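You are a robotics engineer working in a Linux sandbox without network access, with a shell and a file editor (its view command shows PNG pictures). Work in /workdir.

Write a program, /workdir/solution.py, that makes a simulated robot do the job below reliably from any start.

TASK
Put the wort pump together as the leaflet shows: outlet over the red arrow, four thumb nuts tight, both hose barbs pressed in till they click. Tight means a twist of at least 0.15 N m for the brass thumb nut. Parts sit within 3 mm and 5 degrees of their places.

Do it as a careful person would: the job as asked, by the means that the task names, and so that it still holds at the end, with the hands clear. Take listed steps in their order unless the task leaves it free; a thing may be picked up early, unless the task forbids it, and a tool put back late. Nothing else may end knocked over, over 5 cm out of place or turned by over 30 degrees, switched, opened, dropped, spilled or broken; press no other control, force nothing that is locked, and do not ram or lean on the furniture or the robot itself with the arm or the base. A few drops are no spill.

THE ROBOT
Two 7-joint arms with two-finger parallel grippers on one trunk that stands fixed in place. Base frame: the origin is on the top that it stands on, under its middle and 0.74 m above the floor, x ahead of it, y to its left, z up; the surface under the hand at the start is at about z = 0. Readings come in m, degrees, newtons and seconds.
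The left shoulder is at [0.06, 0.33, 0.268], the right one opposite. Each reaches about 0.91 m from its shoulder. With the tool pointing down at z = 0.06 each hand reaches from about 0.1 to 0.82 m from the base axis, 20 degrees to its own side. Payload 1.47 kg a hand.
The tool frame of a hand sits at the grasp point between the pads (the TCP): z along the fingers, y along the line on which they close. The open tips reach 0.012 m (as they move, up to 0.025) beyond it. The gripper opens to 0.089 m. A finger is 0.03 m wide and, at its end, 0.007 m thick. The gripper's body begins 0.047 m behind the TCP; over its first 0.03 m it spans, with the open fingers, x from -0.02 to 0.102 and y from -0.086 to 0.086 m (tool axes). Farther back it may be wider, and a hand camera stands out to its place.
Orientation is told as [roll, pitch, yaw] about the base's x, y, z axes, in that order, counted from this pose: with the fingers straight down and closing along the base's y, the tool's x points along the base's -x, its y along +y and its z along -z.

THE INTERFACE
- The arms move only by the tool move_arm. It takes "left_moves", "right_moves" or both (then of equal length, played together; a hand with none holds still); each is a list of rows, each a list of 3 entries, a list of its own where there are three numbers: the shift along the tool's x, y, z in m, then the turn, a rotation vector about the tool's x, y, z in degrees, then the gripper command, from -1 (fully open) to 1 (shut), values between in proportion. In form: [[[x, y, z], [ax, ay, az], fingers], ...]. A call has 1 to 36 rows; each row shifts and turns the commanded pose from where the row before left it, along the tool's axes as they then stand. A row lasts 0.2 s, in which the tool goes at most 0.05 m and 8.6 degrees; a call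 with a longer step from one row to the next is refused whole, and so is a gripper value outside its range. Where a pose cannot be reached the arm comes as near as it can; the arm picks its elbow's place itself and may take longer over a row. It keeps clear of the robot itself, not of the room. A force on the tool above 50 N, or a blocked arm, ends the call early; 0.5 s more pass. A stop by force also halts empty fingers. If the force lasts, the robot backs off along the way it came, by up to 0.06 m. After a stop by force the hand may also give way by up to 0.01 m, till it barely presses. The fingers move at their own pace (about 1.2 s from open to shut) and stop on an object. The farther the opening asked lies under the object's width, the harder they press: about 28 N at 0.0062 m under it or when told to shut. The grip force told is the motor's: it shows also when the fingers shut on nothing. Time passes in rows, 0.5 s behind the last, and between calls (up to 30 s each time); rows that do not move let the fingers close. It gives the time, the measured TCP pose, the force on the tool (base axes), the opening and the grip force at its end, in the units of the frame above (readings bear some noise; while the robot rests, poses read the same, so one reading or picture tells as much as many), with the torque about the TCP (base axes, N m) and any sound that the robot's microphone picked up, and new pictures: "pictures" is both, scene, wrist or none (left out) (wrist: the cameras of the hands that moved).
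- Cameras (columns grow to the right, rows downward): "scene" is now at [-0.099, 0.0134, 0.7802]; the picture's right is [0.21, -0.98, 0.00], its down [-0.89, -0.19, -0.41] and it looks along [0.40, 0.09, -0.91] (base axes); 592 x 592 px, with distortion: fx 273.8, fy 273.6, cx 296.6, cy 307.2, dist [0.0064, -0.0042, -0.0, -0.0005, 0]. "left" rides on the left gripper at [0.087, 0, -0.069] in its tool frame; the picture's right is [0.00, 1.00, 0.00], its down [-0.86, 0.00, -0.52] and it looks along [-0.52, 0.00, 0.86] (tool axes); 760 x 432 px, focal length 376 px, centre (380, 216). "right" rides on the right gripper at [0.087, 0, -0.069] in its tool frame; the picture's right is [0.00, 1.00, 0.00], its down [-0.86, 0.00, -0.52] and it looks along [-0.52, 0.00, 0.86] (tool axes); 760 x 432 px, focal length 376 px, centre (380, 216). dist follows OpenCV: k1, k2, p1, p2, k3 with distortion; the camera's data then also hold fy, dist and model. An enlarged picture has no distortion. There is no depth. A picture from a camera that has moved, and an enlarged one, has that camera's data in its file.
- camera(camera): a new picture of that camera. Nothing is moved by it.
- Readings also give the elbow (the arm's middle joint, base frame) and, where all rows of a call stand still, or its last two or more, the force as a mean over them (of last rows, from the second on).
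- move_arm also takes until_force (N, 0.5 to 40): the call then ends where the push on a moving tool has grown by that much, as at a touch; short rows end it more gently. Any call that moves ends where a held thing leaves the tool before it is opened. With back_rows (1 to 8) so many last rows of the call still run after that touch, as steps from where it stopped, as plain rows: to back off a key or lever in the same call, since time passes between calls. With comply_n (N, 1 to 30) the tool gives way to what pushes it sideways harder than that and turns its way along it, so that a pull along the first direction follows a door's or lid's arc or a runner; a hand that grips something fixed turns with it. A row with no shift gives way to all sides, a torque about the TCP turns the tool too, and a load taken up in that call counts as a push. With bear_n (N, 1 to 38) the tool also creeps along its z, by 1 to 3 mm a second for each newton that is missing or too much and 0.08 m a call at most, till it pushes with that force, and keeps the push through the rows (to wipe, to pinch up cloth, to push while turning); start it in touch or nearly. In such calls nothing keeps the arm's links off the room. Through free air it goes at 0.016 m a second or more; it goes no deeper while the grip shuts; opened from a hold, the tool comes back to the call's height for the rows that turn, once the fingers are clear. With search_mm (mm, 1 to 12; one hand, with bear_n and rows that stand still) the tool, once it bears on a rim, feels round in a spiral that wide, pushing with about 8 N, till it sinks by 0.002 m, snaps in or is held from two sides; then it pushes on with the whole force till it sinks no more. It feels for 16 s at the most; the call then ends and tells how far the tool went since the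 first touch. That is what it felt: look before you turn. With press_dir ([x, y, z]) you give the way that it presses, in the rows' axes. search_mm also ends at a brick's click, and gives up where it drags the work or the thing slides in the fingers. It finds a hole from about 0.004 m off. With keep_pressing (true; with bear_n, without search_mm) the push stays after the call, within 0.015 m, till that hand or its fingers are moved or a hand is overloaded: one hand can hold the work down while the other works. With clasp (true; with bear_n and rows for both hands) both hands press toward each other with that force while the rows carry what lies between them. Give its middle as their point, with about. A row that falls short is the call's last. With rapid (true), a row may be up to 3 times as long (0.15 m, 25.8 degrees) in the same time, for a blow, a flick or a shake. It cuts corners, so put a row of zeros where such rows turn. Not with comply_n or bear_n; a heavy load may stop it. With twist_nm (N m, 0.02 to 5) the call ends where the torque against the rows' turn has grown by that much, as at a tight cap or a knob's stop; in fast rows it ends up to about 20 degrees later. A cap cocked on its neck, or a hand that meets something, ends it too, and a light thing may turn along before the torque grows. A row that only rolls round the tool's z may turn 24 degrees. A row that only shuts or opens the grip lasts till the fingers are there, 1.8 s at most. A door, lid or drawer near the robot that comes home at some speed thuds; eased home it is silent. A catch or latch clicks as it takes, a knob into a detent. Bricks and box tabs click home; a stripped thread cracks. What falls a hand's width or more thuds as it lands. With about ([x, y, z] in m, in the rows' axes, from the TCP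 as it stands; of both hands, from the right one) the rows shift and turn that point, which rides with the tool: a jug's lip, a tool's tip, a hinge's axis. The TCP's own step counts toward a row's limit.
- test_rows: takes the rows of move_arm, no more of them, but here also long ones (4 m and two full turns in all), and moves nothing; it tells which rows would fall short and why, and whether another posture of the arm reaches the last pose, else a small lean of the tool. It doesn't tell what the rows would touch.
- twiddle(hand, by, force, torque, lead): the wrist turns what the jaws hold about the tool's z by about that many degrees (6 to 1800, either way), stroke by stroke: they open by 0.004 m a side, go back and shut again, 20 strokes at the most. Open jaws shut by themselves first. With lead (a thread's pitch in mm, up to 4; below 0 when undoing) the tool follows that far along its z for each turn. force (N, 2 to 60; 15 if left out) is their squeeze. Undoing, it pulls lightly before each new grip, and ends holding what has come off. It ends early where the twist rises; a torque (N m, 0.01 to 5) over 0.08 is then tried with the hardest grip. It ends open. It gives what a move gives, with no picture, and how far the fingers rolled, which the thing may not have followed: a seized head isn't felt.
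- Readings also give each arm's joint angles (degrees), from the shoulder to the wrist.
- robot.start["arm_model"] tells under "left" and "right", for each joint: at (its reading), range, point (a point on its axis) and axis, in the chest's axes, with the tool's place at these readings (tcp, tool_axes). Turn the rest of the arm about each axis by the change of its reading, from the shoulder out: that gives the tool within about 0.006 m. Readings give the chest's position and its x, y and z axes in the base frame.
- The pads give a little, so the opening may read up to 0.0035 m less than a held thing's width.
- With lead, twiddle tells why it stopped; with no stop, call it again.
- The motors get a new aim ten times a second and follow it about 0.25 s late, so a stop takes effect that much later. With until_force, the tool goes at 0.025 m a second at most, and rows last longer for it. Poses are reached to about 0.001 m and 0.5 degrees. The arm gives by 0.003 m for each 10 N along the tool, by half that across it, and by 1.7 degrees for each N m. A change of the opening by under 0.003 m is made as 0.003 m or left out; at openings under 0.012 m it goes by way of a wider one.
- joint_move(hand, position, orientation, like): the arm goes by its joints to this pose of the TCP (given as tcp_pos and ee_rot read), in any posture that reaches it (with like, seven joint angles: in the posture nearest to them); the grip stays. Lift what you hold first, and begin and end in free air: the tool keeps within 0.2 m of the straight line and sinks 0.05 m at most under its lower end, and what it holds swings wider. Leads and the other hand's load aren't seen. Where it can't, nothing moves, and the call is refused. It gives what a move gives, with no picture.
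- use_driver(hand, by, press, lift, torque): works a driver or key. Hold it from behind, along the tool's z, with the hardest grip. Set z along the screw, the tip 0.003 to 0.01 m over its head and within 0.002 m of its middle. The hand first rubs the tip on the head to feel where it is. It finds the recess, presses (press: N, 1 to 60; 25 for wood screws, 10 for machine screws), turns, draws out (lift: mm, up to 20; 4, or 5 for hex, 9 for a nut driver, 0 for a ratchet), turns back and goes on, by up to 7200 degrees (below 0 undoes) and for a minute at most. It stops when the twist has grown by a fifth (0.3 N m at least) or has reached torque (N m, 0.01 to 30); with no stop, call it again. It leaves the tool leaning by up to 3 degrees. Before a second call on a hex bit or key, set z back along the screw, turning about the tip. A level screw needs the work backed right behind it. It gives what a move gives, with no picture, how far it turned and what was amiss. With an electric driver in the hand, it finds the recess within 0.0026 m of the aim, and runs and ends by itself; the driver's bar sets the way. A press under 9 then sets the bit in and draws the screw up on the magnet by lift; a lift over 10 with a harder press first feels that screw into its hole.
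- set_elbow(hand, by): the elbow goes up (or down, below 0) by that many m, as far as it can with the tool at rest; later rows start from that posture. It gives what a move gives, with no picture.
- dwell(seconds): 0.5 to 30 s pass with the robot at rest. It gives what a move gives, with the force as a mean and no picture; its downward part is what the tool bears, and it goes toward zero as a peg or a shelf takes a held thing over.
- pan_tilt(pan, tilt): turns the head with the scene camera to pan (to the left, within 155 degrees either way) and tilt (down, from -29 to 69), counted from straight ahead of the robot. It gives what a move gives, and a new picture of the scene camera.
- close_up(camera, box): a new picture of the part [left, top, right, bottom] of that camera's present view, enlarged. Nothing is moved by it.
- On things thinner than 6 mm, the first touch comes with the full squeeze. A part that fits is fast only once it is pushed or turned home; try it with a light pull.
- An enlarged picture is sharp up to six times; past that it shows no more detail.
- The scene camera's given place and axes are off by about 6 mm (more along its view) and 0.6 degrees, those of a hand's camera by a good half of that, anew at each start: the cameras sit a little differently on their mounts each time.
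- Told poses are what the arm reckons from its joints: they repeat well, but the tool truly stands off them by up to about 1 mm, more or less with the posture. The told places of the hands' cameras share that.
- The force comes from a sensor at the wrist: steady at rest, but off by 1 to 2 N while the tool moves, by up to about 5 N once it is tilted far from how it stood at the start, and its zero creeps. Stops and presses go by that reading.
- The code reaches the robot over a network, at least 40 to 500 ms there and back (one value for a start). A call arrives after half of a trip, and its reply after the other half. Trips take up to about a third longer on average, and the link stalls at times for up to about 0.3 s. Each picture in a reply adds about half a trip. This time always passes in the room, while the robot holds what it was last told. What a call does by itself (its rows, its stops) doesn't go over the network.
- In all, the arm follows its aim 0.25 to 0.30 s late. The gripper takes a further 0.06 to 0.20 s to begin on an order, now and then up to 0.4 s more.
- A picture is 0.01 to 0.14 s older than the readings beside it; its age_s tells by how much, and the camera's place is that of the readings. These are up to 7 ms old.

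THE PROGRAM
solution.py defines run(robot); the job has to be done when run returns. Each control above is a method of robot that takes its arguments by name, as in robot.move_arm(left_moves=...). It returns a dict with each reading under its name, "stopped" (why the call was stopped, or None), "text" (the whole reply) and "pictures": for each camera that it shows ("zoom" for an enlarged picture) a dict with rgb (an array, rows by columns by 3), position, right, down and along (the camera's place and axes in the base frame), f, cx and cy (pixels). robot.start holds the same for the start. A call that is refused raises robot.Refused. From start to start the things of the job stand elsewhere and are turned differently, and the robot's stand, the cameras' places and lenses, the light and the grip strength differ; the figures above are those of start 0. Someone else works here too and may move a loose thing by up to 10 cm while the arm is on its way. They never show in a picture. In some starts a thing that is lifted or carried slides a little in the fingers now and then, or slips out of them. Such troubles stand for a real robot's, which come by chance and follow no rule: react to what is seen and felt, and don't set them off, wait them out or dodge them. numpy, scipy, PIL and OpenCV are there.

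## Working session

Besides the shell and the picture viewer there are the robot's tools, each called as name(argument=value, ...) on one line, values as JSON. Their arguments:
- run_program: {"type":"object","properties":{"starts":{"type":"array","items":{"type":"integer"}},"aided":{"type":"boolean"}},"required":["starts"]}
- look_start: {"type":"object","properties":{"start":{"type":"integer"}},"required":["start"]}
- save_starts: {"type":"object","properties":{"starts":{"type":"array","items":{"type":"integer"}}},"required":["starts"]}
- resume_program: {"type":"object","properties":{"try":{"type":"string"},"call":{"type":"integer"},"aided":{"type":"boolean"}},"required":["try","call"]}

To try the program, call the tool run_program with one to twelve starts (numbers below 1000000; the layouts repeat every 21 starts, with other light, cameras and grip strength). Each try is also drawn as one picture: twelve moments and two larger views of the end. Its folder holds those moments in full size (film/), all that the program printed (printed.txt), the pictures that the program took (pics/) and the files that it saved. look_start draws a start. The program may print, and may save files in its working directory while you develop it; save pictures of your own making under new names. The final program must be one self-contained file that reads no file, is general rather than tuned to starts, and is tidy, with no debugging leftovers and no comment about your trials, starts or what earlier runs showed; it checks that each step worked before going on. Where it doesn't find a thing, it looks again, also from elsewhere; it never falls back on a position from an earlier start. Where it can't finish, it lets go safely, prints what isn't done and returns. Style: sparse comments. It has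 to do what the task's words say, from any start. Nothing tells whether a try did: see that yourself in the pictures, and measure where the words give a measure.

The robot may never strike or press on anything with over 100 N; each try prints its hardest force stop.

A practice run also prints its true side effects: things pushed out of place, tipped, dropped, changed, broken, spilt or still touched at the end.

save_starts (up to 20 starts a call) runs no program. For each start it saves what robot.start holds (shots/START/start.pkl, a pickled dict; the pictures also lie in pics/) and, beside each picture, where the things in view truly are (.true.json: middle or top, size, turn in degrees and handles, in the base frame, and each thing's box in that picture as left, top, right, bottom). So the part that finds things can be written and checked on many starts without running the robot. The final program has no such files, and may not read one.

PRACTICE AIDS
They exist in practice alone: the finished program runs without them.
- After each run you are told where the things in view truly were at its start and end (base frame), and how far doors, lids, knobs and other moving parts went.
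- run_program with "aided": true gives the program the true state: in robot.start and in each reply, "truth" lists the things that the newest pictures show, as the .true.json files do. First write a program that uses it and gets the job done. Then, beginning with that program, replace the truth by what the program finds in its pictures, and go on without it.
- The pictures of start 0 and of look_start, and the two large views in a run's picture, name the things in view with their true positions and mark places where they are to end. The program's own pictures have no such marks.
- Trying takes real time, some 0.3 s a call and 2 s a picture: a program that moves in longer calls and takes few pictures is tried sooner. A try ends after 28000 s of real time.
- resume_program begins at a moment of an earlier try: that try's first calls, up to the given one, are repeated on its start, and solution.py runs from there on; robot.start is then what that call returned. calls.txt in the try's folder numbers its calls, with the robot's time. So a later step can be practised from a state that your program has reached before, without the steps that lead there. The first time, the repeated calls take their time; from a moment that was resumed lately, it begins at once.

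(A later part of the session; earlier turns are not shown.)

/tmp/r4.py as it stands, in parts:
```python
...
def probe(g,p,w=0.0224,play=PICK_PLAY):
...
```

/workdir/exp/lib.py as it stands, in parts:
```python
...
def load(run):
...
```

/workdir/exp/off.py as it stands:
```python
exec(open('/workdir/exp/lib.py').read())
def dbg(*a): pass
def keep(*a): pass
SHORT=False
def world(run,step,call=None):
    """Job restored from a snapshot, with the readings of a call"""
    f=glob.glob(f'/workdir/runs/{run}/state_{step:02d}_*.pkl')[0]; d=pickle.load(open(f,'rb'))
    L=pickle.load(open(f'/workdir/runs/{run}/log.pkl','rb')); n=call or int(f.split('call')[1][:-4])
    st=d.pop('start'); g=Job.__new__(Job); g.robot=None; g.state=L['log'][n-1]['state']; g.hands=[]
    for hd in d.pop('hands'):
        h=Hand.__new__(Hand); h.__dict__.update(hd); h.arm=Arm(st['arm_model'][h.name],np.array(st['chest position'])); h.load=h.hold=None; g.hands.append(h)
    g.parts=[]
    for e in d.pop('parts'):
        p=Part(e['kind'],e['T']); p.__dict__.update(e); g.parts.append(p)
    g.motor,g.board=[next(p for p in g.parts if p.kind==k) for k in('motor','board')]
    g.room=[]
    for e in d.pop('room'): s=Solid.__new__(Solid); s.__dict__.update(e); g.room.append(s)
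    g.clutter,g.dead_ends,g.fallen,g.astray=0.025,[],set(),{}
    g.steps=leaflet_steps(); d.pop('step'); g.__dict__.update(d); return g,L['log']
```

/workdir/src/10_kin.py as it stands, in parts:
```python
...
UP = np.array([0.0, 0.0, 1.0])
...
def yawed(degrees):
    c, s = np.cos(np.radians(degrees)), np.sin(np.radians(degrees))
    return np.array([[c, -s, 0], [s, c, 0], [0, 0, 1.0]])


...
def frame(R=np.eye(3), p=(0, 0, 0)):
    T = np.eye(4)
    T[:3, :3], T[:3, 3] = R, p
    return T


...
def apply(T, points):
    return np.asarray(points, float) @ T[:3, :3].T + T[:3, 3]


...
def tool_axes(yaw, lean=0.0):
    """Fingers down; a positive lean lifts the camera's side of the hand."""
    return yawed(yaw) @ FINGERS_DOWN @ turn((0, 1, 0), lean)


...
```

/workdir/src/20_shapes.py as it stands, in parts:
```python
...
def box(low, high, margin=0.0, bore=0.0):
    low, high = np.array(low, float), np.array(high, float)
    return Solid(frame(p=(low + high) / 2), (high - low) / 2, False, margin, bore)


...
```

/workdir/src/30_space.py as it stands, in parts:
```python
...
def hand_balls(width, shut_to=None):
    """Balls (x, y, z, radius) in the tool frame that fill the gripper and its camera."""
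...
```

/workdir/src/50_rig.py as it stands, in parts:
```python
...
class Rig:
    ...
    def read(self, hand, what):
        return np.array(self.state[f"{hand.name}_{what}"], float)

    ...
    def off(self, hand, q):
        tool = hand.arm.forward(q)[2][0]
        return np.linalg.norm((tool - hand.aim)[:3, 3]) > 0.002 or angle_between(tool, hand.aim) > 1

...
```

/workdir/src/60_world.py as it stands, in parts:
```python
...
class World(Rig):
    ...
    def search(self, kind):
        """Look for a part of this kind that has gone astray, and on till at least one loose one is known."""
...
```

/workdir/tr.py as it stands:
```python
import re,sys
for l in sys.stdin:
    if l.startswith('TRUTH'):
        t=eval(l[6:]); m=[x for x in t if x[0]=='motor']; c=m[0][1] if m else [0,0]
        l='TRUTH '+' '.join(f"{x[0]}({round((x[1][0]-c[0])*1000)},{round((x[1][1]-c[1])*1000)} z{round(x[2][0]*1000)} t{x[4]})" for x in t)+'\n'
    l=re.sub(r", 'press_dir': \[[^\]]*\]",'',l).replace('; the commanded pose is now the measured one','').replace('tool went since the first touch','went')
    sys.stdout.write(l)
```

```bash
cd /workdir; cat exp/e8.py | head -50; ls runs | tr '\n' ' '; for r in runs/025* runs/026*; do echo $r; grep -v "^   [0-9]" $r/out.txt | head -50 | cut -c1-200; done
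```

```text
def run(robot):
    g=Rig(robot); h=g.hands[1]; o=g.hands[0]
    g.line(h,opening=0.024)
    g.room=[box((-1,-1,0),(1,1,0.15))]
    g.park(o)
    eye=np.array(robot.start['pictures']['scene']['position'])
    at=np.array([0.30,0.05,0.42]); ray=unit(at-eye)
    z=unit(np.cross(UP,ray))
    whole=View(g.call('pan_tilt',pan=0,tilt=45)['pictures']['scene'])
    for k,y in enumerate((ray,np.cross(z,ray))):
        R=np.c_[np.cross(y,z),y,z]
        a=Rotation.from_matrix(R@FINGERS_DOWN).as_euler('xyz',degrees=True)
        try: g.call('joint_move',hand='right',position=(at+0.09*z).tolist(),orientation=a.tolist())
        except robot.Refused as e: print(e); continue
        v=g.look_from_head(whole,at,0.36); T=g.pose(h); im=cv2.resize(v.rgb,None,fx=1.5,fy=1.5)
        for u in np.arange(-0.1,0.101,0.02):
            for w in np.arange(-0.22,0.03,0.02):
                p=(u,0,w) if k==0 else (0,u,w)
                cv2.circle(im,tuple(int(c) for c in v.project(apply(T,p))*1.5),2,(255,255,0) if abs(u)>1e-6 and abs(w)>1e-6 else (255,0,0),-1)
        for b in hand_balls(0.024):
            c=apply(T,b[:3]); cv2.circle(im,tuple(int(x) for x in v.project(c)*1.5),int(b[3]*v.scale(c)*1.5),(0,255,255),1)
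        cv2.imwrite(f'side{k}.png',im[...,::-1])
002_start0 003_start14 004_start14 005_start14 006_start6 007_start0 007_start12 007_start16 007_start2 007_start22 007_start24 007_start26 007_start32 007_start4 007_start6 008_start2 009_start2 010_start2 011_start2 012_start2 013_start2 014_start2 015_start2 016_start2 017_start2 018_start2 019_start2 020_start2 021_start2 022_start105 022_start106 022_start108 022_start109 022_start110 022_start111 022_start112 022_start113 022_start114 022_start115 022_start116 022_start117 023_start112 024_start105 024_start106 024_start108 024_start109 024_start110 024_start111 024_start112 024_start113 024_start114 024_start115 024_start116 024_start117 025_start0 026_start0 027_start115 028_start105 028_start112 028_start115 runs/025_start0
runs/026_start0
P col -65 0 90 0.022 right hand would fall short: row 3 (row 3: the arm would meet the other arm; short by 0.111 m and 0.0 degrees; no clear posture reaches the last pose from here)
P col -65 0 -90 0.022 right hand would fall short: row 3 (row 3: the arm would meet the other arm; short by 0.111 m and 0.0 degrees; no clear posture reaches the last pose from here)
P col -65 0 90 0.05 right hand would fall short: row 3 (row 3: the arm would meet the other arm; short by 0.113 m and 0.0 degrees; no clear posture reaches the last pose from here)
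P col -65 0 -90 0.05 right hand would fall short: row 3 (row 3: the arm would meet the other arm; short by 0.111 m and 0.0 degrees; no clear posture reaches the last pose from here)
P col -65 0 180 0.022 right hand would fall short: row 1, 2, 3 (row 1: joint 1, 7 at its end (1 is at the shoulder); short by 0.01 m and 3.0 degrees; no clear posture reaches the last pose from here)
P col -65 0 180 0.05 right hand would fall short: row 1, 2, 3 (row 1: joint 1, 7 at its end (1 is at the shoulder); short by 0.008 m and 3.0 degrees; no clear posture reaches the last pose from here)
P col -65 0 135 0.022 right hand would fall short: row 3 (row 3: the arm would meet the other arm; short by 0.113 m and 0.0 degrees; no clear posture reaches the last pose from here)
P col -65 0 -135 0.022 right hand would fall short: row 1, 2, 3 (row 1: joint 1, 7 at its end (1 is at the shoulder); short by 0.085 m and 43.0 degrees; no clear posture reaches the last pose from her
P col -65 0 135 0.05 right hand would fall short: row 3 (row 3: the arm would meet the other arm; short by 0.113 m and 0.0 degrees; no clear posture reaches the last pose from here)
P col -65 0 -135 0.05 right hand would fall short: row 1, 2, 3 (row 1: joint 1, 7 at its end (1 is at the shoulder); short by 0.08 m and 43.0 degrees; no clear posture reaches the last pose from here)
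P col -65 -25 180 0.022 right hand would fall short: row 3 (row 3: joint 1, 2, 7 at its end (1 is at the shoulder); short by 0.118 m and 0.0 degrees; no clear posture reaches the last pose from here)
P col -65 -35 180 0.022 right hand would fall short: row 3 (row 3: joint 1, 2, 7 at its end (1 is at the shoulder); short by 0.082 m and 0.0 degrees; no clear posture reaches the last pose from here)
P col -65 25 0 0.022 right hand would fall short: row 3 (row 3: the arm would meet the robot's body; short by 0.077 m and 0.0 degrees; no clear posture reaches the last pose from here)
P col -65 40 0 0.022 right hand would fall short: row 3 (row 3: the arm would meet the robot's body; short by 0.046 m and 0.0 degrees; no clear posture reaches the last pose from here)
P col -65 55 0 0.022 right hand would fall short: row 3 (row 3: the arm would meet the robot's body; short by 0.039 m and 0.0 degrees; no clear posture reaches the last pose from here)
P col -65 70 0 0.022 right hand would fall short: row 3 (row 3: the arm would meet the robot's body; short by 0.045 m and 0.0 degrees; no clear posture reaches the last pose from here)
P col -65 70 0 0.05 right hand would fall short: row 3 (row 3: the arm would meet the robot's body; short by 0.055 m and 0.0 degrees; no clear posture reaches the last pose from here)
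P col -65 70 30 0.022 right hand would fall short: row 3 (row 3: the arm would meet the robot's body; short by 0.052 m and 0.0 degrees; no clear posture reaches the last pose from here)
P col -65 70 -30 0.022 right hand would fall short: row 3 (row 3: joint 5, 7 at its end (1 is at the shoulder); short by 0.108 m and 1.0 degrees; no clear posture reaches the last pose from here)
P col -65 70 30 0.05 right hand would fall short: row 3 (row 3: the arm would meet the robot's body; short by 0.061 m and 0.0 degrees; no clear posture reaches the last pose from here)
P col -65 70 -30 0.05 right hand would fall short: row 3 (row 3: joint 5, 7 at its end (1 is at the shoulder); short by 0.096 m and 1.0 degrees; no clear posture reaches the last pose from here)
P col -65 80 0 0.022 right hand would fall short: row 3 (row 3: the arm would meet the robot's body; short by 0.053 m and 0.0 degrees; no clear posture reaches the last pose from here)
P col -65 55 60 0.022 right hand would fall short: row 3 (row 3: the arm would meet the robot's body; short by 0.05 m and 0.0 degrees; no clear posture reaches the last pose from here)
P col -65 55 -60 0.022 right hand would fall short: row 3 (row 3: the arm would meet the robot's body; short by 0.162 m and 0.0 degrees; no clear posture reaches the last pose from here)
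P mast -60 0 90 0.022 right hand would fall short: row 2, 3 (row 2: the arm would meet the robot's body; short by 0.119 m and 0.0 degrees; no clear posture reaches the last pose from here)
P mast -60 0 -90 0.022 right hand would fall short: row 2, 3 (row 2: joint 2, 4 at its end (1 is at the shoulder); short by 0.081 m and 0.0 degrees; no clear posture reaches the last pose from here)
P mast -60 0 90 0.05 right hand would fall short: row 2, 3 (row 2: the arm would meet the robot's body; short by 0.098 m and 0.0 degrees; no clear posture reaches the last pose from here)
P mast -60 0 -90 0.05 right hand would fall short: row 2, 3 (row 2: joint 2, 4 at its end (1 is at the shoulder); short by 0.051 m and 0.0 degrees; no clear posture reaches the last pose from here)
P mast -60 0 180 0.022 right hand would fall short: row 2, 3 (row 2: joint 2, 7 at its end (1 is at the shoulder); short by 0.121 m and 0.0 degrees; no clear posture reaches the last pose from here)
P mast -60 0 180 0.05 right hand would fall short: row 2, 3 (row 2: joint 2, 7 at its end (1 is at the shoulder); short by 0.097 m and 0.0 degrees; no clear posture reaches the last pose from here)
P mast -60 0 135 0.022 right hand would fall short: row 1, 2, 3 (row 1: the arm would meet the robot's body; short by 0.066 m and 14.0 degrees; no clear posture reaches the last pose from here)
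P mast -60 0 -135 0.022 right hand would fall short: row 1, 2, 3 (row 1: joint 2, 7 at its end (1 is at the shoulder); short by 0.074 m and 36.0 degrees; no clear posture reaches the last pose from he
P mast -60 0 135 0.05 right hand would fall short: row 1, 2, 3 (row 1: the arm would meet the robot's body; short by 0.058 m and 13.0 degrees; no clear posture reaches the last pose from here)
P mast -60 0 -135 0.05 right hand would fall short: row 1, 2, 3 (row 1: joint 2, 7 at its end (1 is at the shoulder); short by 0.059 m and 31.0 degrees; no clear posture reaches the last pose from her
P mast -60 -25 180 0.022 right hand would fall short: row 1, 2, 3 (row 1: joint 2, 7 at its end (1 is at the shoulder); short by 0.077 m and 27.0 degrees; no clear posture reaches the last pose from h
P mast -60 -35 180 0.022 right hand would fall short: row 1, 2, 3 (row 1: joint 2, 7 at its end (1 is at the shoulder); short by 0.097 m and 35.0 degrees; no clear posture reaches the last pose from h
P mast -60 25 0 0.022 right hand would fall short: row 1, 2, 3 (row 1: the arm would meet the robot's body; short by 0.017 m and 3.0 degrees; no clear posture reaches the last pose from here)
P mast -60 40 0 0.022 right hand would fall short: row 1, 2, 3 (row 1: the arm would meet the robot's body; short by 0.02 m and 4.0 degrees; no clear posture reaches the last pose from here)
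P mast -60 55 0 0.022 right hand would fall short: row 1, 2, 3 (row 1: the arm would meet the robot's body; short by 0.007 m and 2.0 degrees; no clear posture reaches the last pose from here)
P mast -60 70 0 0.022 right hand would fall short: row 1, 2, 3 (row 1: the arm would meet the robot's body; short by 0.013 m and 3.0 degrees; no clear posture reaches the last pose from here)
P mast -60 70 0 0.05 right hand would fall short: row 1, 2, 3 (row 1: the arm would meet the robot's body; short by 0.014 m and 4.0 degrees; no clear posture reaches the last pose from here)
P mast -60 70 30 0.022 right hand would fall short: row 2, 3 (row 2: the arm would meet the robot's body; short by 0.06 m and 0.0 degrees; no clear posture reaches the last pose from here)
P mast -60 70 -30 0.022 right hand would fall short: row 1, 2, 3 (row 1: the arm would meet the robot's body; short by 0.091 m and 29.0 degrees; no clear posture reaches the last pose from here)
P mast -60 70 30 0.05 right hand would fall short: row 2, 3 (row 2: the arm would meet the robot's body; short by 0.032 m and 0.0 degrees; no clear posture reaches the last pose from here)
P mast -60 70 -30 0.05 right hand would fall short: row 1, 2, 3 (row 1: the arm would meet the robot's body; short by 0.074 m and 25.0 degrees; no clear posture reaches the last pose from here)
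P mast -60 80 0 0.022 right hand would fall short: row 1, 2, 3 (row 1: the arm would meet the robot's body; short by 0.014 m and 4.0 degrees; no clear posture reaches the last pose from here)
P mast -60 55 60 0.022 right hand would fall short: row 3 (row 3: the arm would meet the robot's body; short by 0.034 m and 0.0 degrees; no clear posture reaches the last pose from here)
P mast -60 55 -60 0.022 right hand would fall short: row 1, 2, 3 (row 1: the arm would meet the robot's body; short by 0.122 m and 45.0 degrees; no clear posture reaches the last pose from here)
P mast 10 0 90 0.022 right hand would fall short: row 3 (row 3: the arm would meet the robot's body; short by 0.05 m and 0.0 degrees; no clear posture reaches the last pose from here)
P mast 10 0 -90 0.022 right hand would fall short: row 3 (row 3: the arm would meet the robot's body; short by 0.051 m and 0.0 degrees; no clear posture reaches the last pose from here)
```

```bash
cd /workdir; cat exp/e9.py; cat exp/t7.py | head -40; grep -c "^P" runs/026_start0/out.txt; grep "^P" runs/026_start0/out.txt | awk '{print $2,$3}' | uniq -c
```

```text
import re
def run(robot):
    g=Rig(robot); h=g.hands[1]; o=g.hands[0]
    g.map_room(View(robot.start['pictures']['scene'])); g.room=g.room[:1]+[box((-1,-1,0),(1,1,0.15))]
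    g.park(o); g.line(h,opening=0.032)
    out=[]
    pos=g.pose(h)
    g.room=[]
    def rows(A,B):
        D=inverse(A)@B; return [D[:3,3].tolist(),Rotation.from_matrix(D[:3,:3]).as_rotvec(degrees=True).tolist(),grip_for(h.opening)]
    for name,axis,az in (('col',np.array([0.06,0.33,0]),-65),('mast',np.zeros(3),-60),('mast',np.zeros(3),10)):
        d=yawed(az)[:,0]
        for lean,rel in ((0,90),(0,180),(0,135),(-25,180),(-35,180),(25,0),(40,0),(55,0),(70,0),(70,30),(80,0),(55,60)):
          for z in ((0.022,) if lean not in(0,70) else (0.022,0.05)):
            for sgn in (1,-1):
                R=tool_axes(az+sgn*rel,lean); S=frame(R,axis+0.24*d+UP*z); E=frame(R,axis+0.05*d+UP*z)
                A=g.pose(h); M=frame(R,S[:3,3]+0.12*UP)
                t=g.call('test_rows',right_moves=[rows(A,M),rows(M,S),rows(S,E)])['text']
                m=re.findall(r'row (\d) \(([^)]*)\)',t)
                dbg('P',name,az,lean,sgn*rel,z,t[:230].replace('\n',' '))
                out.append((name,az,lean,sgn*rel,z,t))
                if rel in(0,180): break
    _pk.dump(out,open('probe.pkl','wb'))
exec(open('/workdir/exp/lib.py').read())
dbg=lambda *a:None; keep=dbg
exec(open('/workdir/exp/w.py').read().split("exec(open('/workdir/exp/lib.py').read())")[1].split('S=lambda')[0])
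for run in sys.argv[1:]:
    g=world(run); print(run,'motor',g.motor.T[:2,3].round(2)); g.parts=[g.motor,g.board]
    for s in leaflet_steps():
        p=Part(s.kind,g.motor.T@s.rest); p.seat=s.rest; g.parts.append(p); t=time.time()
        if s.kind=='nut':
            w,span=g.screwing_plan(p); print('  ',w.hand.name,span,round(w.merit,2),w.postures[1].round(),w.postures[-1].round(),round(time.time()-t,1))
        if 'barb' in s.kind:
            w=g.pressing_plan(p); print('  ',w.hand.name,round(w.merit,2))
        s.proud=0; p.seat=s.rest; p.T=g.motor.T@p.seat
72
     24 col -65
     24 mast -60
     24 mast 10
```

```bash
cd /workdir; cat > /tmp/r5.py <<'E'
exec(open('/workdir/exp/off.py').read())
import re
P=pickle.load(open('/workdir/runs/026_start0/probe.pkl','rb'))
balls=hand_balls(0.032)
for name,az,lean,rel,z,t in P:
    m=re.search(r'row 3: the arm would meet the ([\w\' ]+); short by ([\d.]+) m and ([\d.]+)',t)
    if name!='col' or not m: continue
    d=0.05+float(m.group(2)); axis=np.array([0.06,0.33,0]); T=frame(tool_axes(az+rel,lean),axis+d*yawed(az)[:,0]+UP*z)
    c=apply(T,balls[:,:3]); r=np.linalg.norm((c-axis)[:,:2],axis=1)-balls[:,3]; k=np.argsort(r)[:1][0]
    print(lean,rel,z,m.group(1),'d',round(d,3),'nearest ball',(balls[k]*1000).round(),'radial',round(r[k]*1000),'z',round(c[k,2]*1000), 'tips',round(r[4:12].min()*1000))
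E
python /tmp/r5.py
```

```text
0 90 0.022 other arm d 0.161 nearest ball [  0.  55. -57.  18.] radial 88 z 79 tips 138
0 -90 0.022 other arm d 0.161 nearest ball [  0. -55. -57.  18.] radial 88 z 79 tips 177
0 90 0.05 other arm d 0.163 nearest ball [  0.  55. -57.  18.] radial 90 z 107 tips 140
0 -90 0.05 other arm d 0.161 nearest ball [  0. -55. -57.  18.] radial 88 z 107 tips 177
0 135 0.022 other arm d 0.163 nearest ball [   0.   18. -110.   41.] radial 110 z 132 tips 138
0 135 0.05 other arm d 0.163 nearest ball [   0.   18. -110.   41.] radial 110 z 160 tips 138
25 0 0.022 robot's body d 0.127 nearest ball [ 93.   0. -86.  28.] radial 51 z 139 tips 106
40 0 0.022 robot's body d 0.096 nearest ball [ 93.   0. -86.  28.] radial 52 z 148 tips 73
55 0 0.022 robot's body d 0.089 nearest ball [11. 20. 21.  4.] radial 64 z 19 tips 64
70 0 0.022 robot's body d 0.095 nearest ball [11. 20. 21.  4.] radial 70 z 25 tips 70
70 0 0.05 robot's body d 0.105 nearest ball [ 11. -20.  21.   4.] radial 80 z 53 tips 80
70 30 0.022 robot's body d 0.102 nearest ball [11. 20. 21.  4.] radial 68 z 25 tips 68
70 30 0.05 robot's body d 0.111 nearest ball [11. 20. 21.  4.] radial 77 z 53 tips 77
80 0 0.022 robot's body d 0.103 nearest ball [ 11. -20.  21.   4.] radial 79 z 29 tips 79
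55 60 0.022 robot's body d 0.1 nearest ball [11. 20. 21.  4.] radial 68 z 19 tips 68
55 -60 0.022 robot's body d 0.212 nearest ball [ 11. -20.  21.   4.] radial 180 z 19 tips 215
```

```bash
cd /workdir; cat > /tmp/s.sh <<'E'
#!/bin/bash
# s.sh RUN from to [width]
sed -n $2,$3p /workdir/runs/$1/out.txt | sed 's/\(left\|right\) joints allow[^/]*//; s/the force on the tool changed by as much as was asked; the commanded pose now lies on the row.s line, as far along as the tool got/FORCE/; s/ t[0-9.]* r[0-9]* / /; s/, .box.: [^}]*//; s/.until_force.: /uf/' | python /workdir/tr.py | grep -v "close_up\|camera {" | cut -c1-${4:-190}
E
chmod +x /tmp/s.sh; /tmp/s.sh 028_start115 282 347; echo; /tmp/s.sh 028_start115 382 476
```

```text
=== step 7 sleeve real 546
plan sleeve [0.545 0.346 0.009] 0 left lean 0 merit 1.43 False
   198 joint l [0.5447, 0.3463, 0.0973] [0.0, 0.0, 119.9] F [0.2, 0.3, -0.3] w 0.0191 0.0  
   200 move_ l [0.5449, 0.3462, 0.0975] [0.0, 0.0, 119.9] F [0.0, 0.2, -0.4] w 0.0244 0.0  
measure sleeve 0.84 0.49 [0.5439 0.3442 0.    ] 0.0
   202 move_ l [0.5447, 0.3447, 0.0778] [0.0, 0.0, 119.9] F [0.3, 0.1, -0.4] w 0.0244 0.1  
   203 move_ l [0.5435, 0.3445, 0.0467] [0.0, 0.0, 119.9] F [-0.4, 0.1, -0.5] w 0.0244 0.0 {uf7} 
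   204 move_ l [0.5441, 0.3448, 0.029] [0.0, 0.0, 119.9] F [-0.2, 0.2, -0.4] w 0.0244 0.1 {uf7} 
   205 move_ l [0.5442, 0.3448, 0.0291] [0.0, 0.0, 119.9] F [-0.2, 0.0, -0.4] w 0.0 20.8  
   206 move_ l [0.5442, 0.3448, 0.0291] [0.0, 0.0, 119.9] F [-0.3, 0.1, -0.2] w 0.0239 0.2  
   207 move_ l [0.5434, 0.3445, 0.0476] [-0.1, 0.0, 119.9] F [-0.3, 0.1, -0.7] w 0.0239 0.0  
   208 move_ l [0.5439, 0.3442, 0.097] [-0.1, 0.0, 119.9] F [0.2, 0.3, -0.6] w 0.0239 0.0  
SETBACK the jaws did not close on the sleeve 
   209 joint l [0.5308, 0.336, 0.0781] [0.1, -15.1, 30.0] F [0.0, 0.4, -0.3] w 0.0239 0.0  
   211 joint l [0.5535, 0.3641, 0.1105] [-0.2, -15.0, 120.3] F [-0.5, 0.3, -0.4] w 0.0239 0.1  
   212 joint l [0.5519, 0.3304, 0.0775] [-0.1, -15.0, 120.1] F [0.1, 0.9, -0.5] w 0.0239 0.0  
   214 joint l [0.5372, 0.3909, 0.111] [-0.2, -15.0, -60.1] F [0.0, -0.1, -0.5] w 0.0239 0.1  
   215 joint l [0.5364, 0.3579, 0.0773] [-0.1, -15.0, -60.1] F [-0.4, 0.4, -0.7] w 0.0239 0.0  
located sleeve 0.19 0.19 [0.4932 0.317  0.0384] 91 -173
   217 joint l [0.5619, 0.4105, 0.2001] [0.2, -0.1, -105.1] F [-0.3, 0.0, -0.1] w 0.0239 0.1  
   219 joint l [0.4961, 0.2621, 0.0779] [0.1, -15.2, 74.8] F [0.1, 0.7, -0.3] w 0.0239 0.1  
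   221 joint l [0.4749, 0.282, 0.0911] [-0.2, -14.9, 165.1] F [-0.5, 0.4, -0.7] w 0.0239 0.1  
   222 joint l [0.5157, 0.2732, 0.0774] [-0.2, -14.9, 164.9] F [-0.4, 0.7, -0.4] w 0.0239 0.1  
   224 joint l [0.5149, 0.2997, 0.1036] [-0.1, -15.1, -104.9] F [-0.3, -0.2, -0.5] w 0.0239 0.0  
   225 joint l [0.5047, 0.2933, 0.0775] [-0.1, -15.1, -105.1] F [-0.3, -0.2, -0.3] w 0.0239 0.0  
located sleeve 0.88 0.54 [0.501  0.276  0.0083] 1 -155
plan sleeve [0.501 0.276 0.009] 0 left lean 0 merit 1.45 False
   227 joint l [0.5005, 0.2765, 0.0973] [0.3, -0.1, -124.9] F [0.1, 0.2, -0.3] w 0.0239 0.0  
   229 move_ l [0.5007, 0.2764, 0.0972] [-0.1, 0.1, -124.8] F [-0.5, 0.1, -0.3] w 0.0239 0.1  
measure sleeve 0.85 0.51 [0.5012 0.2763 0.    ] -154.8
   231 move_ l [0.5012, 0.2759, 0.0774] [-0.1, 0.1, -124.8] F [-0.5, 0.1, -0.4] w 0.0239 0.1  
   232 move_ l [0.5012, 0.2762, 0.0475] [-0.2, 0.1, -124.8] F [-0.2, -0.1, -0.2] w 0.0239 0.0 {uf7} 
   233 move_ l [0.501, 0.2759, 0.0287] [-0.2, 0.1, -124.8] F [0.0, 0.2, -0.4] w 0.0239 0.1 {uf7} 
   234 move_ l [0.5015, 0.276, 0.0291] [-0.1, 0.1, -124.8] F [0.0, 0.3, -0.1] w 0.014 27.6  
   235 move_ l [0.5014, 0.2761, 0.0474] [-0.1, 0.1, -124.8] F [0.2, 0.3, -1.0] w 0.014 27.9 {uf14} 
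   236 move_ l [0.5016, 0.2766, 0.0974] [-0.1, 0.1, -124.8] F [-0.1, 0.4, -0.7] w 0.014 27.9  
   237 move_ l [0.3783, 0.1607, 0.1693] [0.3, 0.0, 174.1] F [0.0, 0.5, -0.5] w 0.014 28.3  
   238 joint l [0.3788, 0.1609, 0.1692] [0.2, -0.1, 174.2] F [-0.2, 0.3, -0.3] w 0.014 28.0  
   239 move_ l [0.2377, 0.1269, 0.1977] [-0.1, 0.0, 112.8] F [-0.1, 0.2, -0.3] w 0.014 28.3  
in hand sleeve 0.83 0.83 shift [ 1.3  0.6 -2.3] [-0.2  0.4 -0.3] turn [0. 0. 0.] [-0.1 -0.4  0. ]
pump 0.73 0.73 [-0.6 -0.3  0.1] 0.06
   242 move_ l [0.2375, 0.1275, 0.1634] [0.0, 0.0, 112.9] F [-0.4, 0.5, -0.4] w 0.014 27.6 {uf7} 
   243 move_ l [0.2378, 0.1266, 0.1585] [-0.1, 0.0, 112.9] F [-0.2, -0.1, -0.3] w 0.014 27.5 {uf6} / stopped in row 4 (left hand): FORCE
lowered sleeve [ 0.4 -0.2 35.7] drop 0.0
   244 move_ l [0.2375, 0.1266, 0.1236] [0.0, 0.0, 112.9] F [-0.5, -0.3, 0.7] w 0.014 27.4 {uf6} / stopped in row 13 (left hand): FORCE
lowered sleeve [ 0.1 -0.2  0.8] drop 0.0
   245 move_ l [0.2383, 0.1269, 0.1237] [0.0, 0.0, 112.9] F [-0.1, 0.4, -0.1] w 0.0196 0.1  
   246 move_ l [0.2374, 0.1273, 0.1639] [0.0, 0.0, 112.9] F [-0.3, 0.2, -0.2] w 0.0196 0.1  
   247 move_ l [0.2373, 0.1277, 0.1932] [-0.1, 0.1, 112.9] F [-0.2, 0.2, -0.7] w 0.0196 0.0  
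pump 0.74 0.69 [ 0.   0.1 -0.2] 0.04
confirm sleeve [0.68, 0.68, 0.47, 0.34, 0.3, 0.17, 0.12, 0.08, 0.16, 0.16, 0.06, 0.06, 0.06, 0.01, -0.01, -0.05, -0.01, -0.01, -0.05, -0.06, -0.04]
TRUTH motor(0,0 z0 t0) housing(-5,-14 z66 t0) shaft(1,-1 z69 t0) washer(0,0 z106 t0) impeller(0,0 z83 t0) washer(0,0 z78 t0) seal(1,0 z106 t0) sleeve(-18,44 z94 t0) sleeve(20,-44 z94 t0)

=== step 9 sleeve real 792
plan sleeve [0.116 0.025 0.009] 0 right lean 12 merit 1.32 False
   274 joint l [0.2337, 0.2287, 0.4558] [0.1, 0.0, 131.1] F [-0.2, 0.5, -0.7] w 0.0196 0.1  
   275 joint r [0.1403, 0.0735, 0.1573] [0.1, 11.8, -30.0] F [-0.3, 0.4, 0.2] w 0.0196 0.0  
   276 joint r [0.1252, 0.0196, 0.0988] [-0.2, 12.2, -30.2] F [-0.3, 0.5, 0.1] w 0.0196 0.1  
   278 move_ r [0.1253, 0.0198, 0.099] [0.2, 11.8, -30.1] F [-0.2, 0.5, 0.0] w 0.0237 0.0  
measure sleeve 0.78 0.52 [0.116  0.0238 0.    ] 0.0
   280 move_ r [0.1222, 0.0198, 0.0793] [0.1, 11.8, -30.2] F [-0.2, 0.1, 0.2] w 0.0237 0.0  
   281 move_ r [0.1158, 0.023, 0.0499] [0.1, 11.8, -30.1] F [0.0, 0.2, 0.1] w 0.0237 0.0 {uf7} 
   282 move_ r [0.1161, 0.0235, 0.0315] [0.1, 11.8, -30.2] F [-0.3, 0.2, 0.2] w 0.0237 0.0 {uf7} 
   283 move_ r [0.1167, 0.0236, 0.0327] [0.0, 12.0, -30.2] F [-0.3, 1.1, 2.6] w 0.014 28.1  
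   284 move_ r [0.1163, 0.0228, 0.0496] [-0.1, 11.9, -30.1] F [-0.3, 0.2, 0.0] w 0.014 27.9 {uf14} 
   285 move_ r [0.1254, 0.0177, 0.0992] [-0.1, 12.0, -30.1] F [-0.3, 0.4, 0.3] w 0.014 27.8  
   286 joint l [0.2541, 0.2778, 0.4554] [0.2, -0.1, 145.9] F [-0.5, -0.2, -0.3] w 0.0196 0.1  
   287 move_ r [0.1285, 0.0342, 0.1934] [-0.4, 12.1, -30.3] F [-0.2, 0.2, -0.1] w 0.014 27.9  
   288 move_ r [0.1842, 0.0583, 0.1962] [-1.7, 6.1, -73.0] F [-0.2, 0.2, 0.0] w 0.014 27.5  
   289 joint r [0.1841, 0.058, 0.1963] [-1.6, 6.1, -72.8] F [-0.1, 0.3, 0.0] w 0.014 27.8  
   290 move_ r [0.2421, 0.081, 0.1992] [1.5, 6.2, -115.2] F [-0.2, 0.3, 0.0] w 0.014 27.8  
   291 joint r [0.2418, 0.0808, 0.1998] [1.5, 6.2, -115.1] F [-0.2, 0.3, 0.0] w 0.014 28.1  
   292 move_ r [0.3007, 0.1, 0.2016] [0.1, 12.2, -157.3] F [-0.3, 0.3, -0.1] w 0.014 27.7  
   293 joint r [0.3007, 0.0997, 0.2017] [0.1, 12.1, -157.3] F [-0.2, 0.4, 0.0] w 0.014 27.6  
in hand sleeve 0.68 0.73 shift [ 2.  -0.1 -4.2] [ 0.8 -0.1 -2.9] turn [0. 0. 0.] [0.  0.3 0. ]
   295 move_ r [0.3005, 0.0998, 0.1996] [0.1, 12.1, -157.3] F [-0.2, 0.4, 0.0] w 0.014 28.3  
   296 joint r [0.3005, 0.0997, 0.1995] [0.1, 12.1, -157.3] F [-0.2, 0.3, -0.1] w 0.014 27.7  
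in hand sleeve 0.71 0.72 shift [ 1.1  0.4 -0.7] [0.2 0.2 0.1] turn [0. 0. 0.] [ 0.   0.1 -0. ]
pump 0.42 0.71 [-0.3  0.5 -0.6] 0.17
   299 move_ r [0.2997, 0.1009, 0.1645] [-0.3, 12.1, -157.4] F [-0.1, 0.4, 0.1] w 0.014 27.7 {uf7} 
   300 move_ r [0.3005, 0.1009, 0.1266] [-0.2, 12.1, -157.4] F [0.8, 0.6, 1.0] w 0.014 28.1 {uf6} / stopped in row 15 (right hand): FORCE
lowered sleeve [0.7 0.4 3.1] drop 0.0
   301 move_ r [0.3005, 0.1009, 0.1266] [-0.3, 12.1, -157.4] F [0.6, 0.3, 0.7] w 0.014 27.7 {uf6} / stopped in row 2 (right hand): FORCE
lowered sleeve [0.7 0.4 3.1] drop 0.0
   302 move_ r [0.3005, 0.1018, 0.1265] [0.3, 11.9, -157.5] F [-0.3, -0.7, 1.1] w 0.014 28.0 {'bear_n': 9, 'search_mm': 3} / the right went: [0.0003, 0.0009, -0.0002] / stopped in row 1 (rig
lowered sleeve [0.7 1.3 3. ] drop 0.0
   303 move_ r [0.301, 0.1017, 0.1294] [0.2, 11.9, -157.5] F [-0.1, 0.2, -0.1] w 0.014 28.1  
   304 move_ r [0.3004, 0.1009, 0.1298] [-0.3, 12.1, -157.6] F [0.4, 1.0, 0.1] w 0.014 27.8 {uf6} 
   305 move_ r [0.3004, 0.1008, 0.1265] [-0.3, 12.2, -157.4] F [0.5, 0.8, 0.9] w 0.014 27.7 {uf6} / stopped in row 3 (right hand): FORCE
lowered sleeve [0.6 0.3 3. ] drop 0.0
   306 move_ r [0.3006, 0.1017, 0.1263] [0.2, 12.1, -157.5] F [-0.4, -0.6, 1.2] w 0.014 27.7 {'bear_n': 9, 'search_mm': 3} / the right went: [0.0004, 0.0009, -0.0001] / stopped in row 1 (rig
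lowered sleeve [0.8 1.2 2.8] drop 0.0
   307 move_ r [0.3007, 0.1015, 0.1294] [0.2, 12.1, -157.5] F [-0.2, 0.2, -0.1] w 0.014 27.8  
   308 move_ r [0.3004, 0.1007, 0.1298] [-0.4, 12.2, -157.6] F [0.6, 1.0, -0.2] w 0.014 27.1 {uf6} 
   309 move_ r [0.3007, 0.1009, 0.1264] [-0.3, 12.1, -157.6] F [0.1, 0.4, 0.8] w 0.014 27.7 {uf6} / stopped in row 3 (right hand): FORCE
lowered sleeve [0.9 0.4 2.9] drop 0.0
   310 move_ r [0.3012, 0.0995, 0.1262] [-1.0, 12.8, -157.6] F [-0.5, 0.3, 0.7] w 0.014 27.9 {'bear_n': 9, 'search_mm': 3} / the right went: [0.0006, -0.0015, -0.0001] / stopped in row 1 (ri
lowered sleeve [ 1.4 -1.   2.7] drop 0.0
   311 move_ r [0.3013, 0.0996, 0.1294] [-1.1, 12.8, -157.7] F [-0.3, 0.3, 0.0] w 0.014 27.7  
   312 move_ r [0.3009, 0.1005, 0.1298] [-0.4, 12.1, -157.6] F [2.1, -0.1, 0.2] w 0.014 27.6 {uf6} 
   313 move_ r [0.2995, 0.1, 0.1993] [-0.5, 11.9, -157.6] F [-0.2, 0.3, -0.1] w 0.014 27.8 {uf12} 
SETBACK the sleeve does not go down to its seat 
   314 move_ r [0.2995, 0.0998, 0.1988] [-0.4, 11.9, -157.5] F [-0.2, 0.3, 0.0] w 0.014 27.7  
   315 joint r [0.3002, 0.1012, 0.199] [-0.5, 11.9, -157.5] F [-0.3, 0.2, 0.0] w 0.014 27.5  
in hand sleeve 0.72 0.73 shift [ 0.9  0.6 -1.3] [-0.   0.4 -0.2] turn [0. 0. 0.] [-0.3 -0.6 -0. ]
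pump 0.4 0.68 [ 0.4 -0.1  0. ] 0.29
   318 move_ r [0.3002, 0.1008, 0.1642] [-0.4, 11.9, -157.5] F [-0.3, 0.4, 0.1] w 0.014 27.2 {uf7} 
   319 move_ r [0.3007, 0.1004, 0.1262] [-0.4, 12.0, -157.6] F [0.7, 0.0, 1.2] w 0.014 27.9 {uf6} / stopped in row 15 (right hand): FORCE
lowered sleeve [ 0.4 -0.2  2.9] drop 0.0
   320 move_ r [0.3006, 0.1008, 0.1262] [-0.1, 12.1, -157.4] F [0.2, -0.2, 0.6] w 0.014 28.2 {uf6} / stopped in row 2 (right hand): FORCE
lowered sleeve [0.3 0.2 2.9] drop 0.0
   321 move_ r [0.3018, 0.0997, 0.1259] [-1.4, 12.4, -157.4] F [-0.3, 0.3, 0.5] w 0.014 27.5 {'bear_n': 9, 'search_mm': 3} / the right went: [0.0008, -0.0012, -0.0002] / stopped in row 1 (ri
lowered sleeve [ 1.5 -0.9  2.6] drop 0.0
   322 move_ r [0.3023, 0.0999, 0.1292] [-1.4, 12.5, -157.5] F [-0.3, 0.3, -0.1] w 0.014 27.9  
   323 move_ r [0.3019, 0.1009, 0.129] [-0.1, 12.3, -157.2] F [-0.1, 0.3, 0.0] w 0.014 27.9 {uf6} 
   324 move_ r [0.3018, 0.101, 0.1259] [-0.1, 12.3, -157.2] F [-0.2, 0.2, 0.4] w 0.0136 27.5 {uf6} / stopped in row 3 (right hand): FORCE
lowered sleeve [1.5 0.4 2.6] drop 0.0
   325 move_ r [0.302, 0.0986, 0.1257] [-1.2, 12.8, -157.1] F [-0.2, 0.3, 0.3] w 0.0136 27.7 {'bear_n': 9, 'search_mm': 3} / the right went: [0.0001, -0.0024, -0.0001] / stopped in row 1 (ri
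lowered sleeve [ 1.7 -2.   2.4] drop 0.0
   326 move_ r [0.3022, 0.0986, 0.1256] [-1.2, 12.8, -157.1] F [-0.2, 0.3, 0.1] w 0.0196 0.0  
   327 move_ r [0.3017, 0.0987, 0.1656] [-1.3, 12.8, -157.1] F [-0.2, 0.3, -0.1] w 0.0196 0.0  
   328 move_ r [0.3022, 0.0979, 0.1955] [-1.3, 12.7, -157.2] F [-0.2, 0.2, -0.1] w 0.0196 0.1  
pump 0.53 0.61 [ 0.2 -0.5  0.4] 0.49
confirm sleeve [0.73, 0.74, 0.75, 0.71, 0.57, 0.47, 0.33, 0.13, 0.06, 0.1, 0.13, 0.15, 0.13, 0.12, 0.09, 0.06, 0.08, 0.04, -0.02, -0.05, -0.06]
   330 joint r [0.2463, 0.0755, 0.1855] [0.1, 10.1, -149.7] F [-0.2, 0.4, -0.1] w 0.0196 0.1  
pump 0.76 0.61 [ 0.4 -0.2 -0.1] 0.33
confirm sleeve [0.78, 0.8, 0.83, 0.91, 0.9, 0.91, 0.92, 0.93, 0.95, 0.97, 0.96, 0.89, 0.77, 0.64, 0.58, 0.57, 0.59, 0.55, 0.53, 0.52, 0.48]
   332 joint r [0.2539, -0.2782, 0.4562] [-0.1, 0.1, 151.9] F [-0.1, 0.4, 0.0] w 0.0196 0.0  
   333 joint l [0.2863, 0.0995, 0.1715] [0.0, -14.8, 0.0] F [0.4, 0.3, -0.4] w 0.0196 0.0  
   335 joint l [0.2923, 0.0627, 0.2254] [-0.2, 14.9, 105.0] F [0.2, 0.1, -0.3] w 0.0196 0.1  
   336 joint l [0.2964, 0.1197, 0.1701] [-0.1, 15.0, 104.8] F [-0.1, -0.1, -0.3] w 0.0196 0.1  
   338 joint l [0.2988, 0.102, 0.2466] [-0.3, 14.9, 104.8] F [-0.1, 0.3, -0.6] w 0.02 0.1  
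   339 joint l [0.3021, 0.115, 0.1717] [0.0, -15.0, -89.9] F [0.1, 0.2, -0.4] w 0.0196 0.0  
located sleeve 0.65 0.57 [0.3009 0.1002 0.103 ] 2 -115
TRUTH motor(0,0 z0 t0) housing(-5,-13 z66 t0) shaft(0,0 z69 t0) washer(0,0 z106 t0) impeller(0,0 z83 t0) washer(0,0 z78 t0) seal(1,0 z106 t0) sleeve(-18,45 z94 t0) sleeve(18,-44 z94 t0) slee
=== step 10 cover real 1317
```

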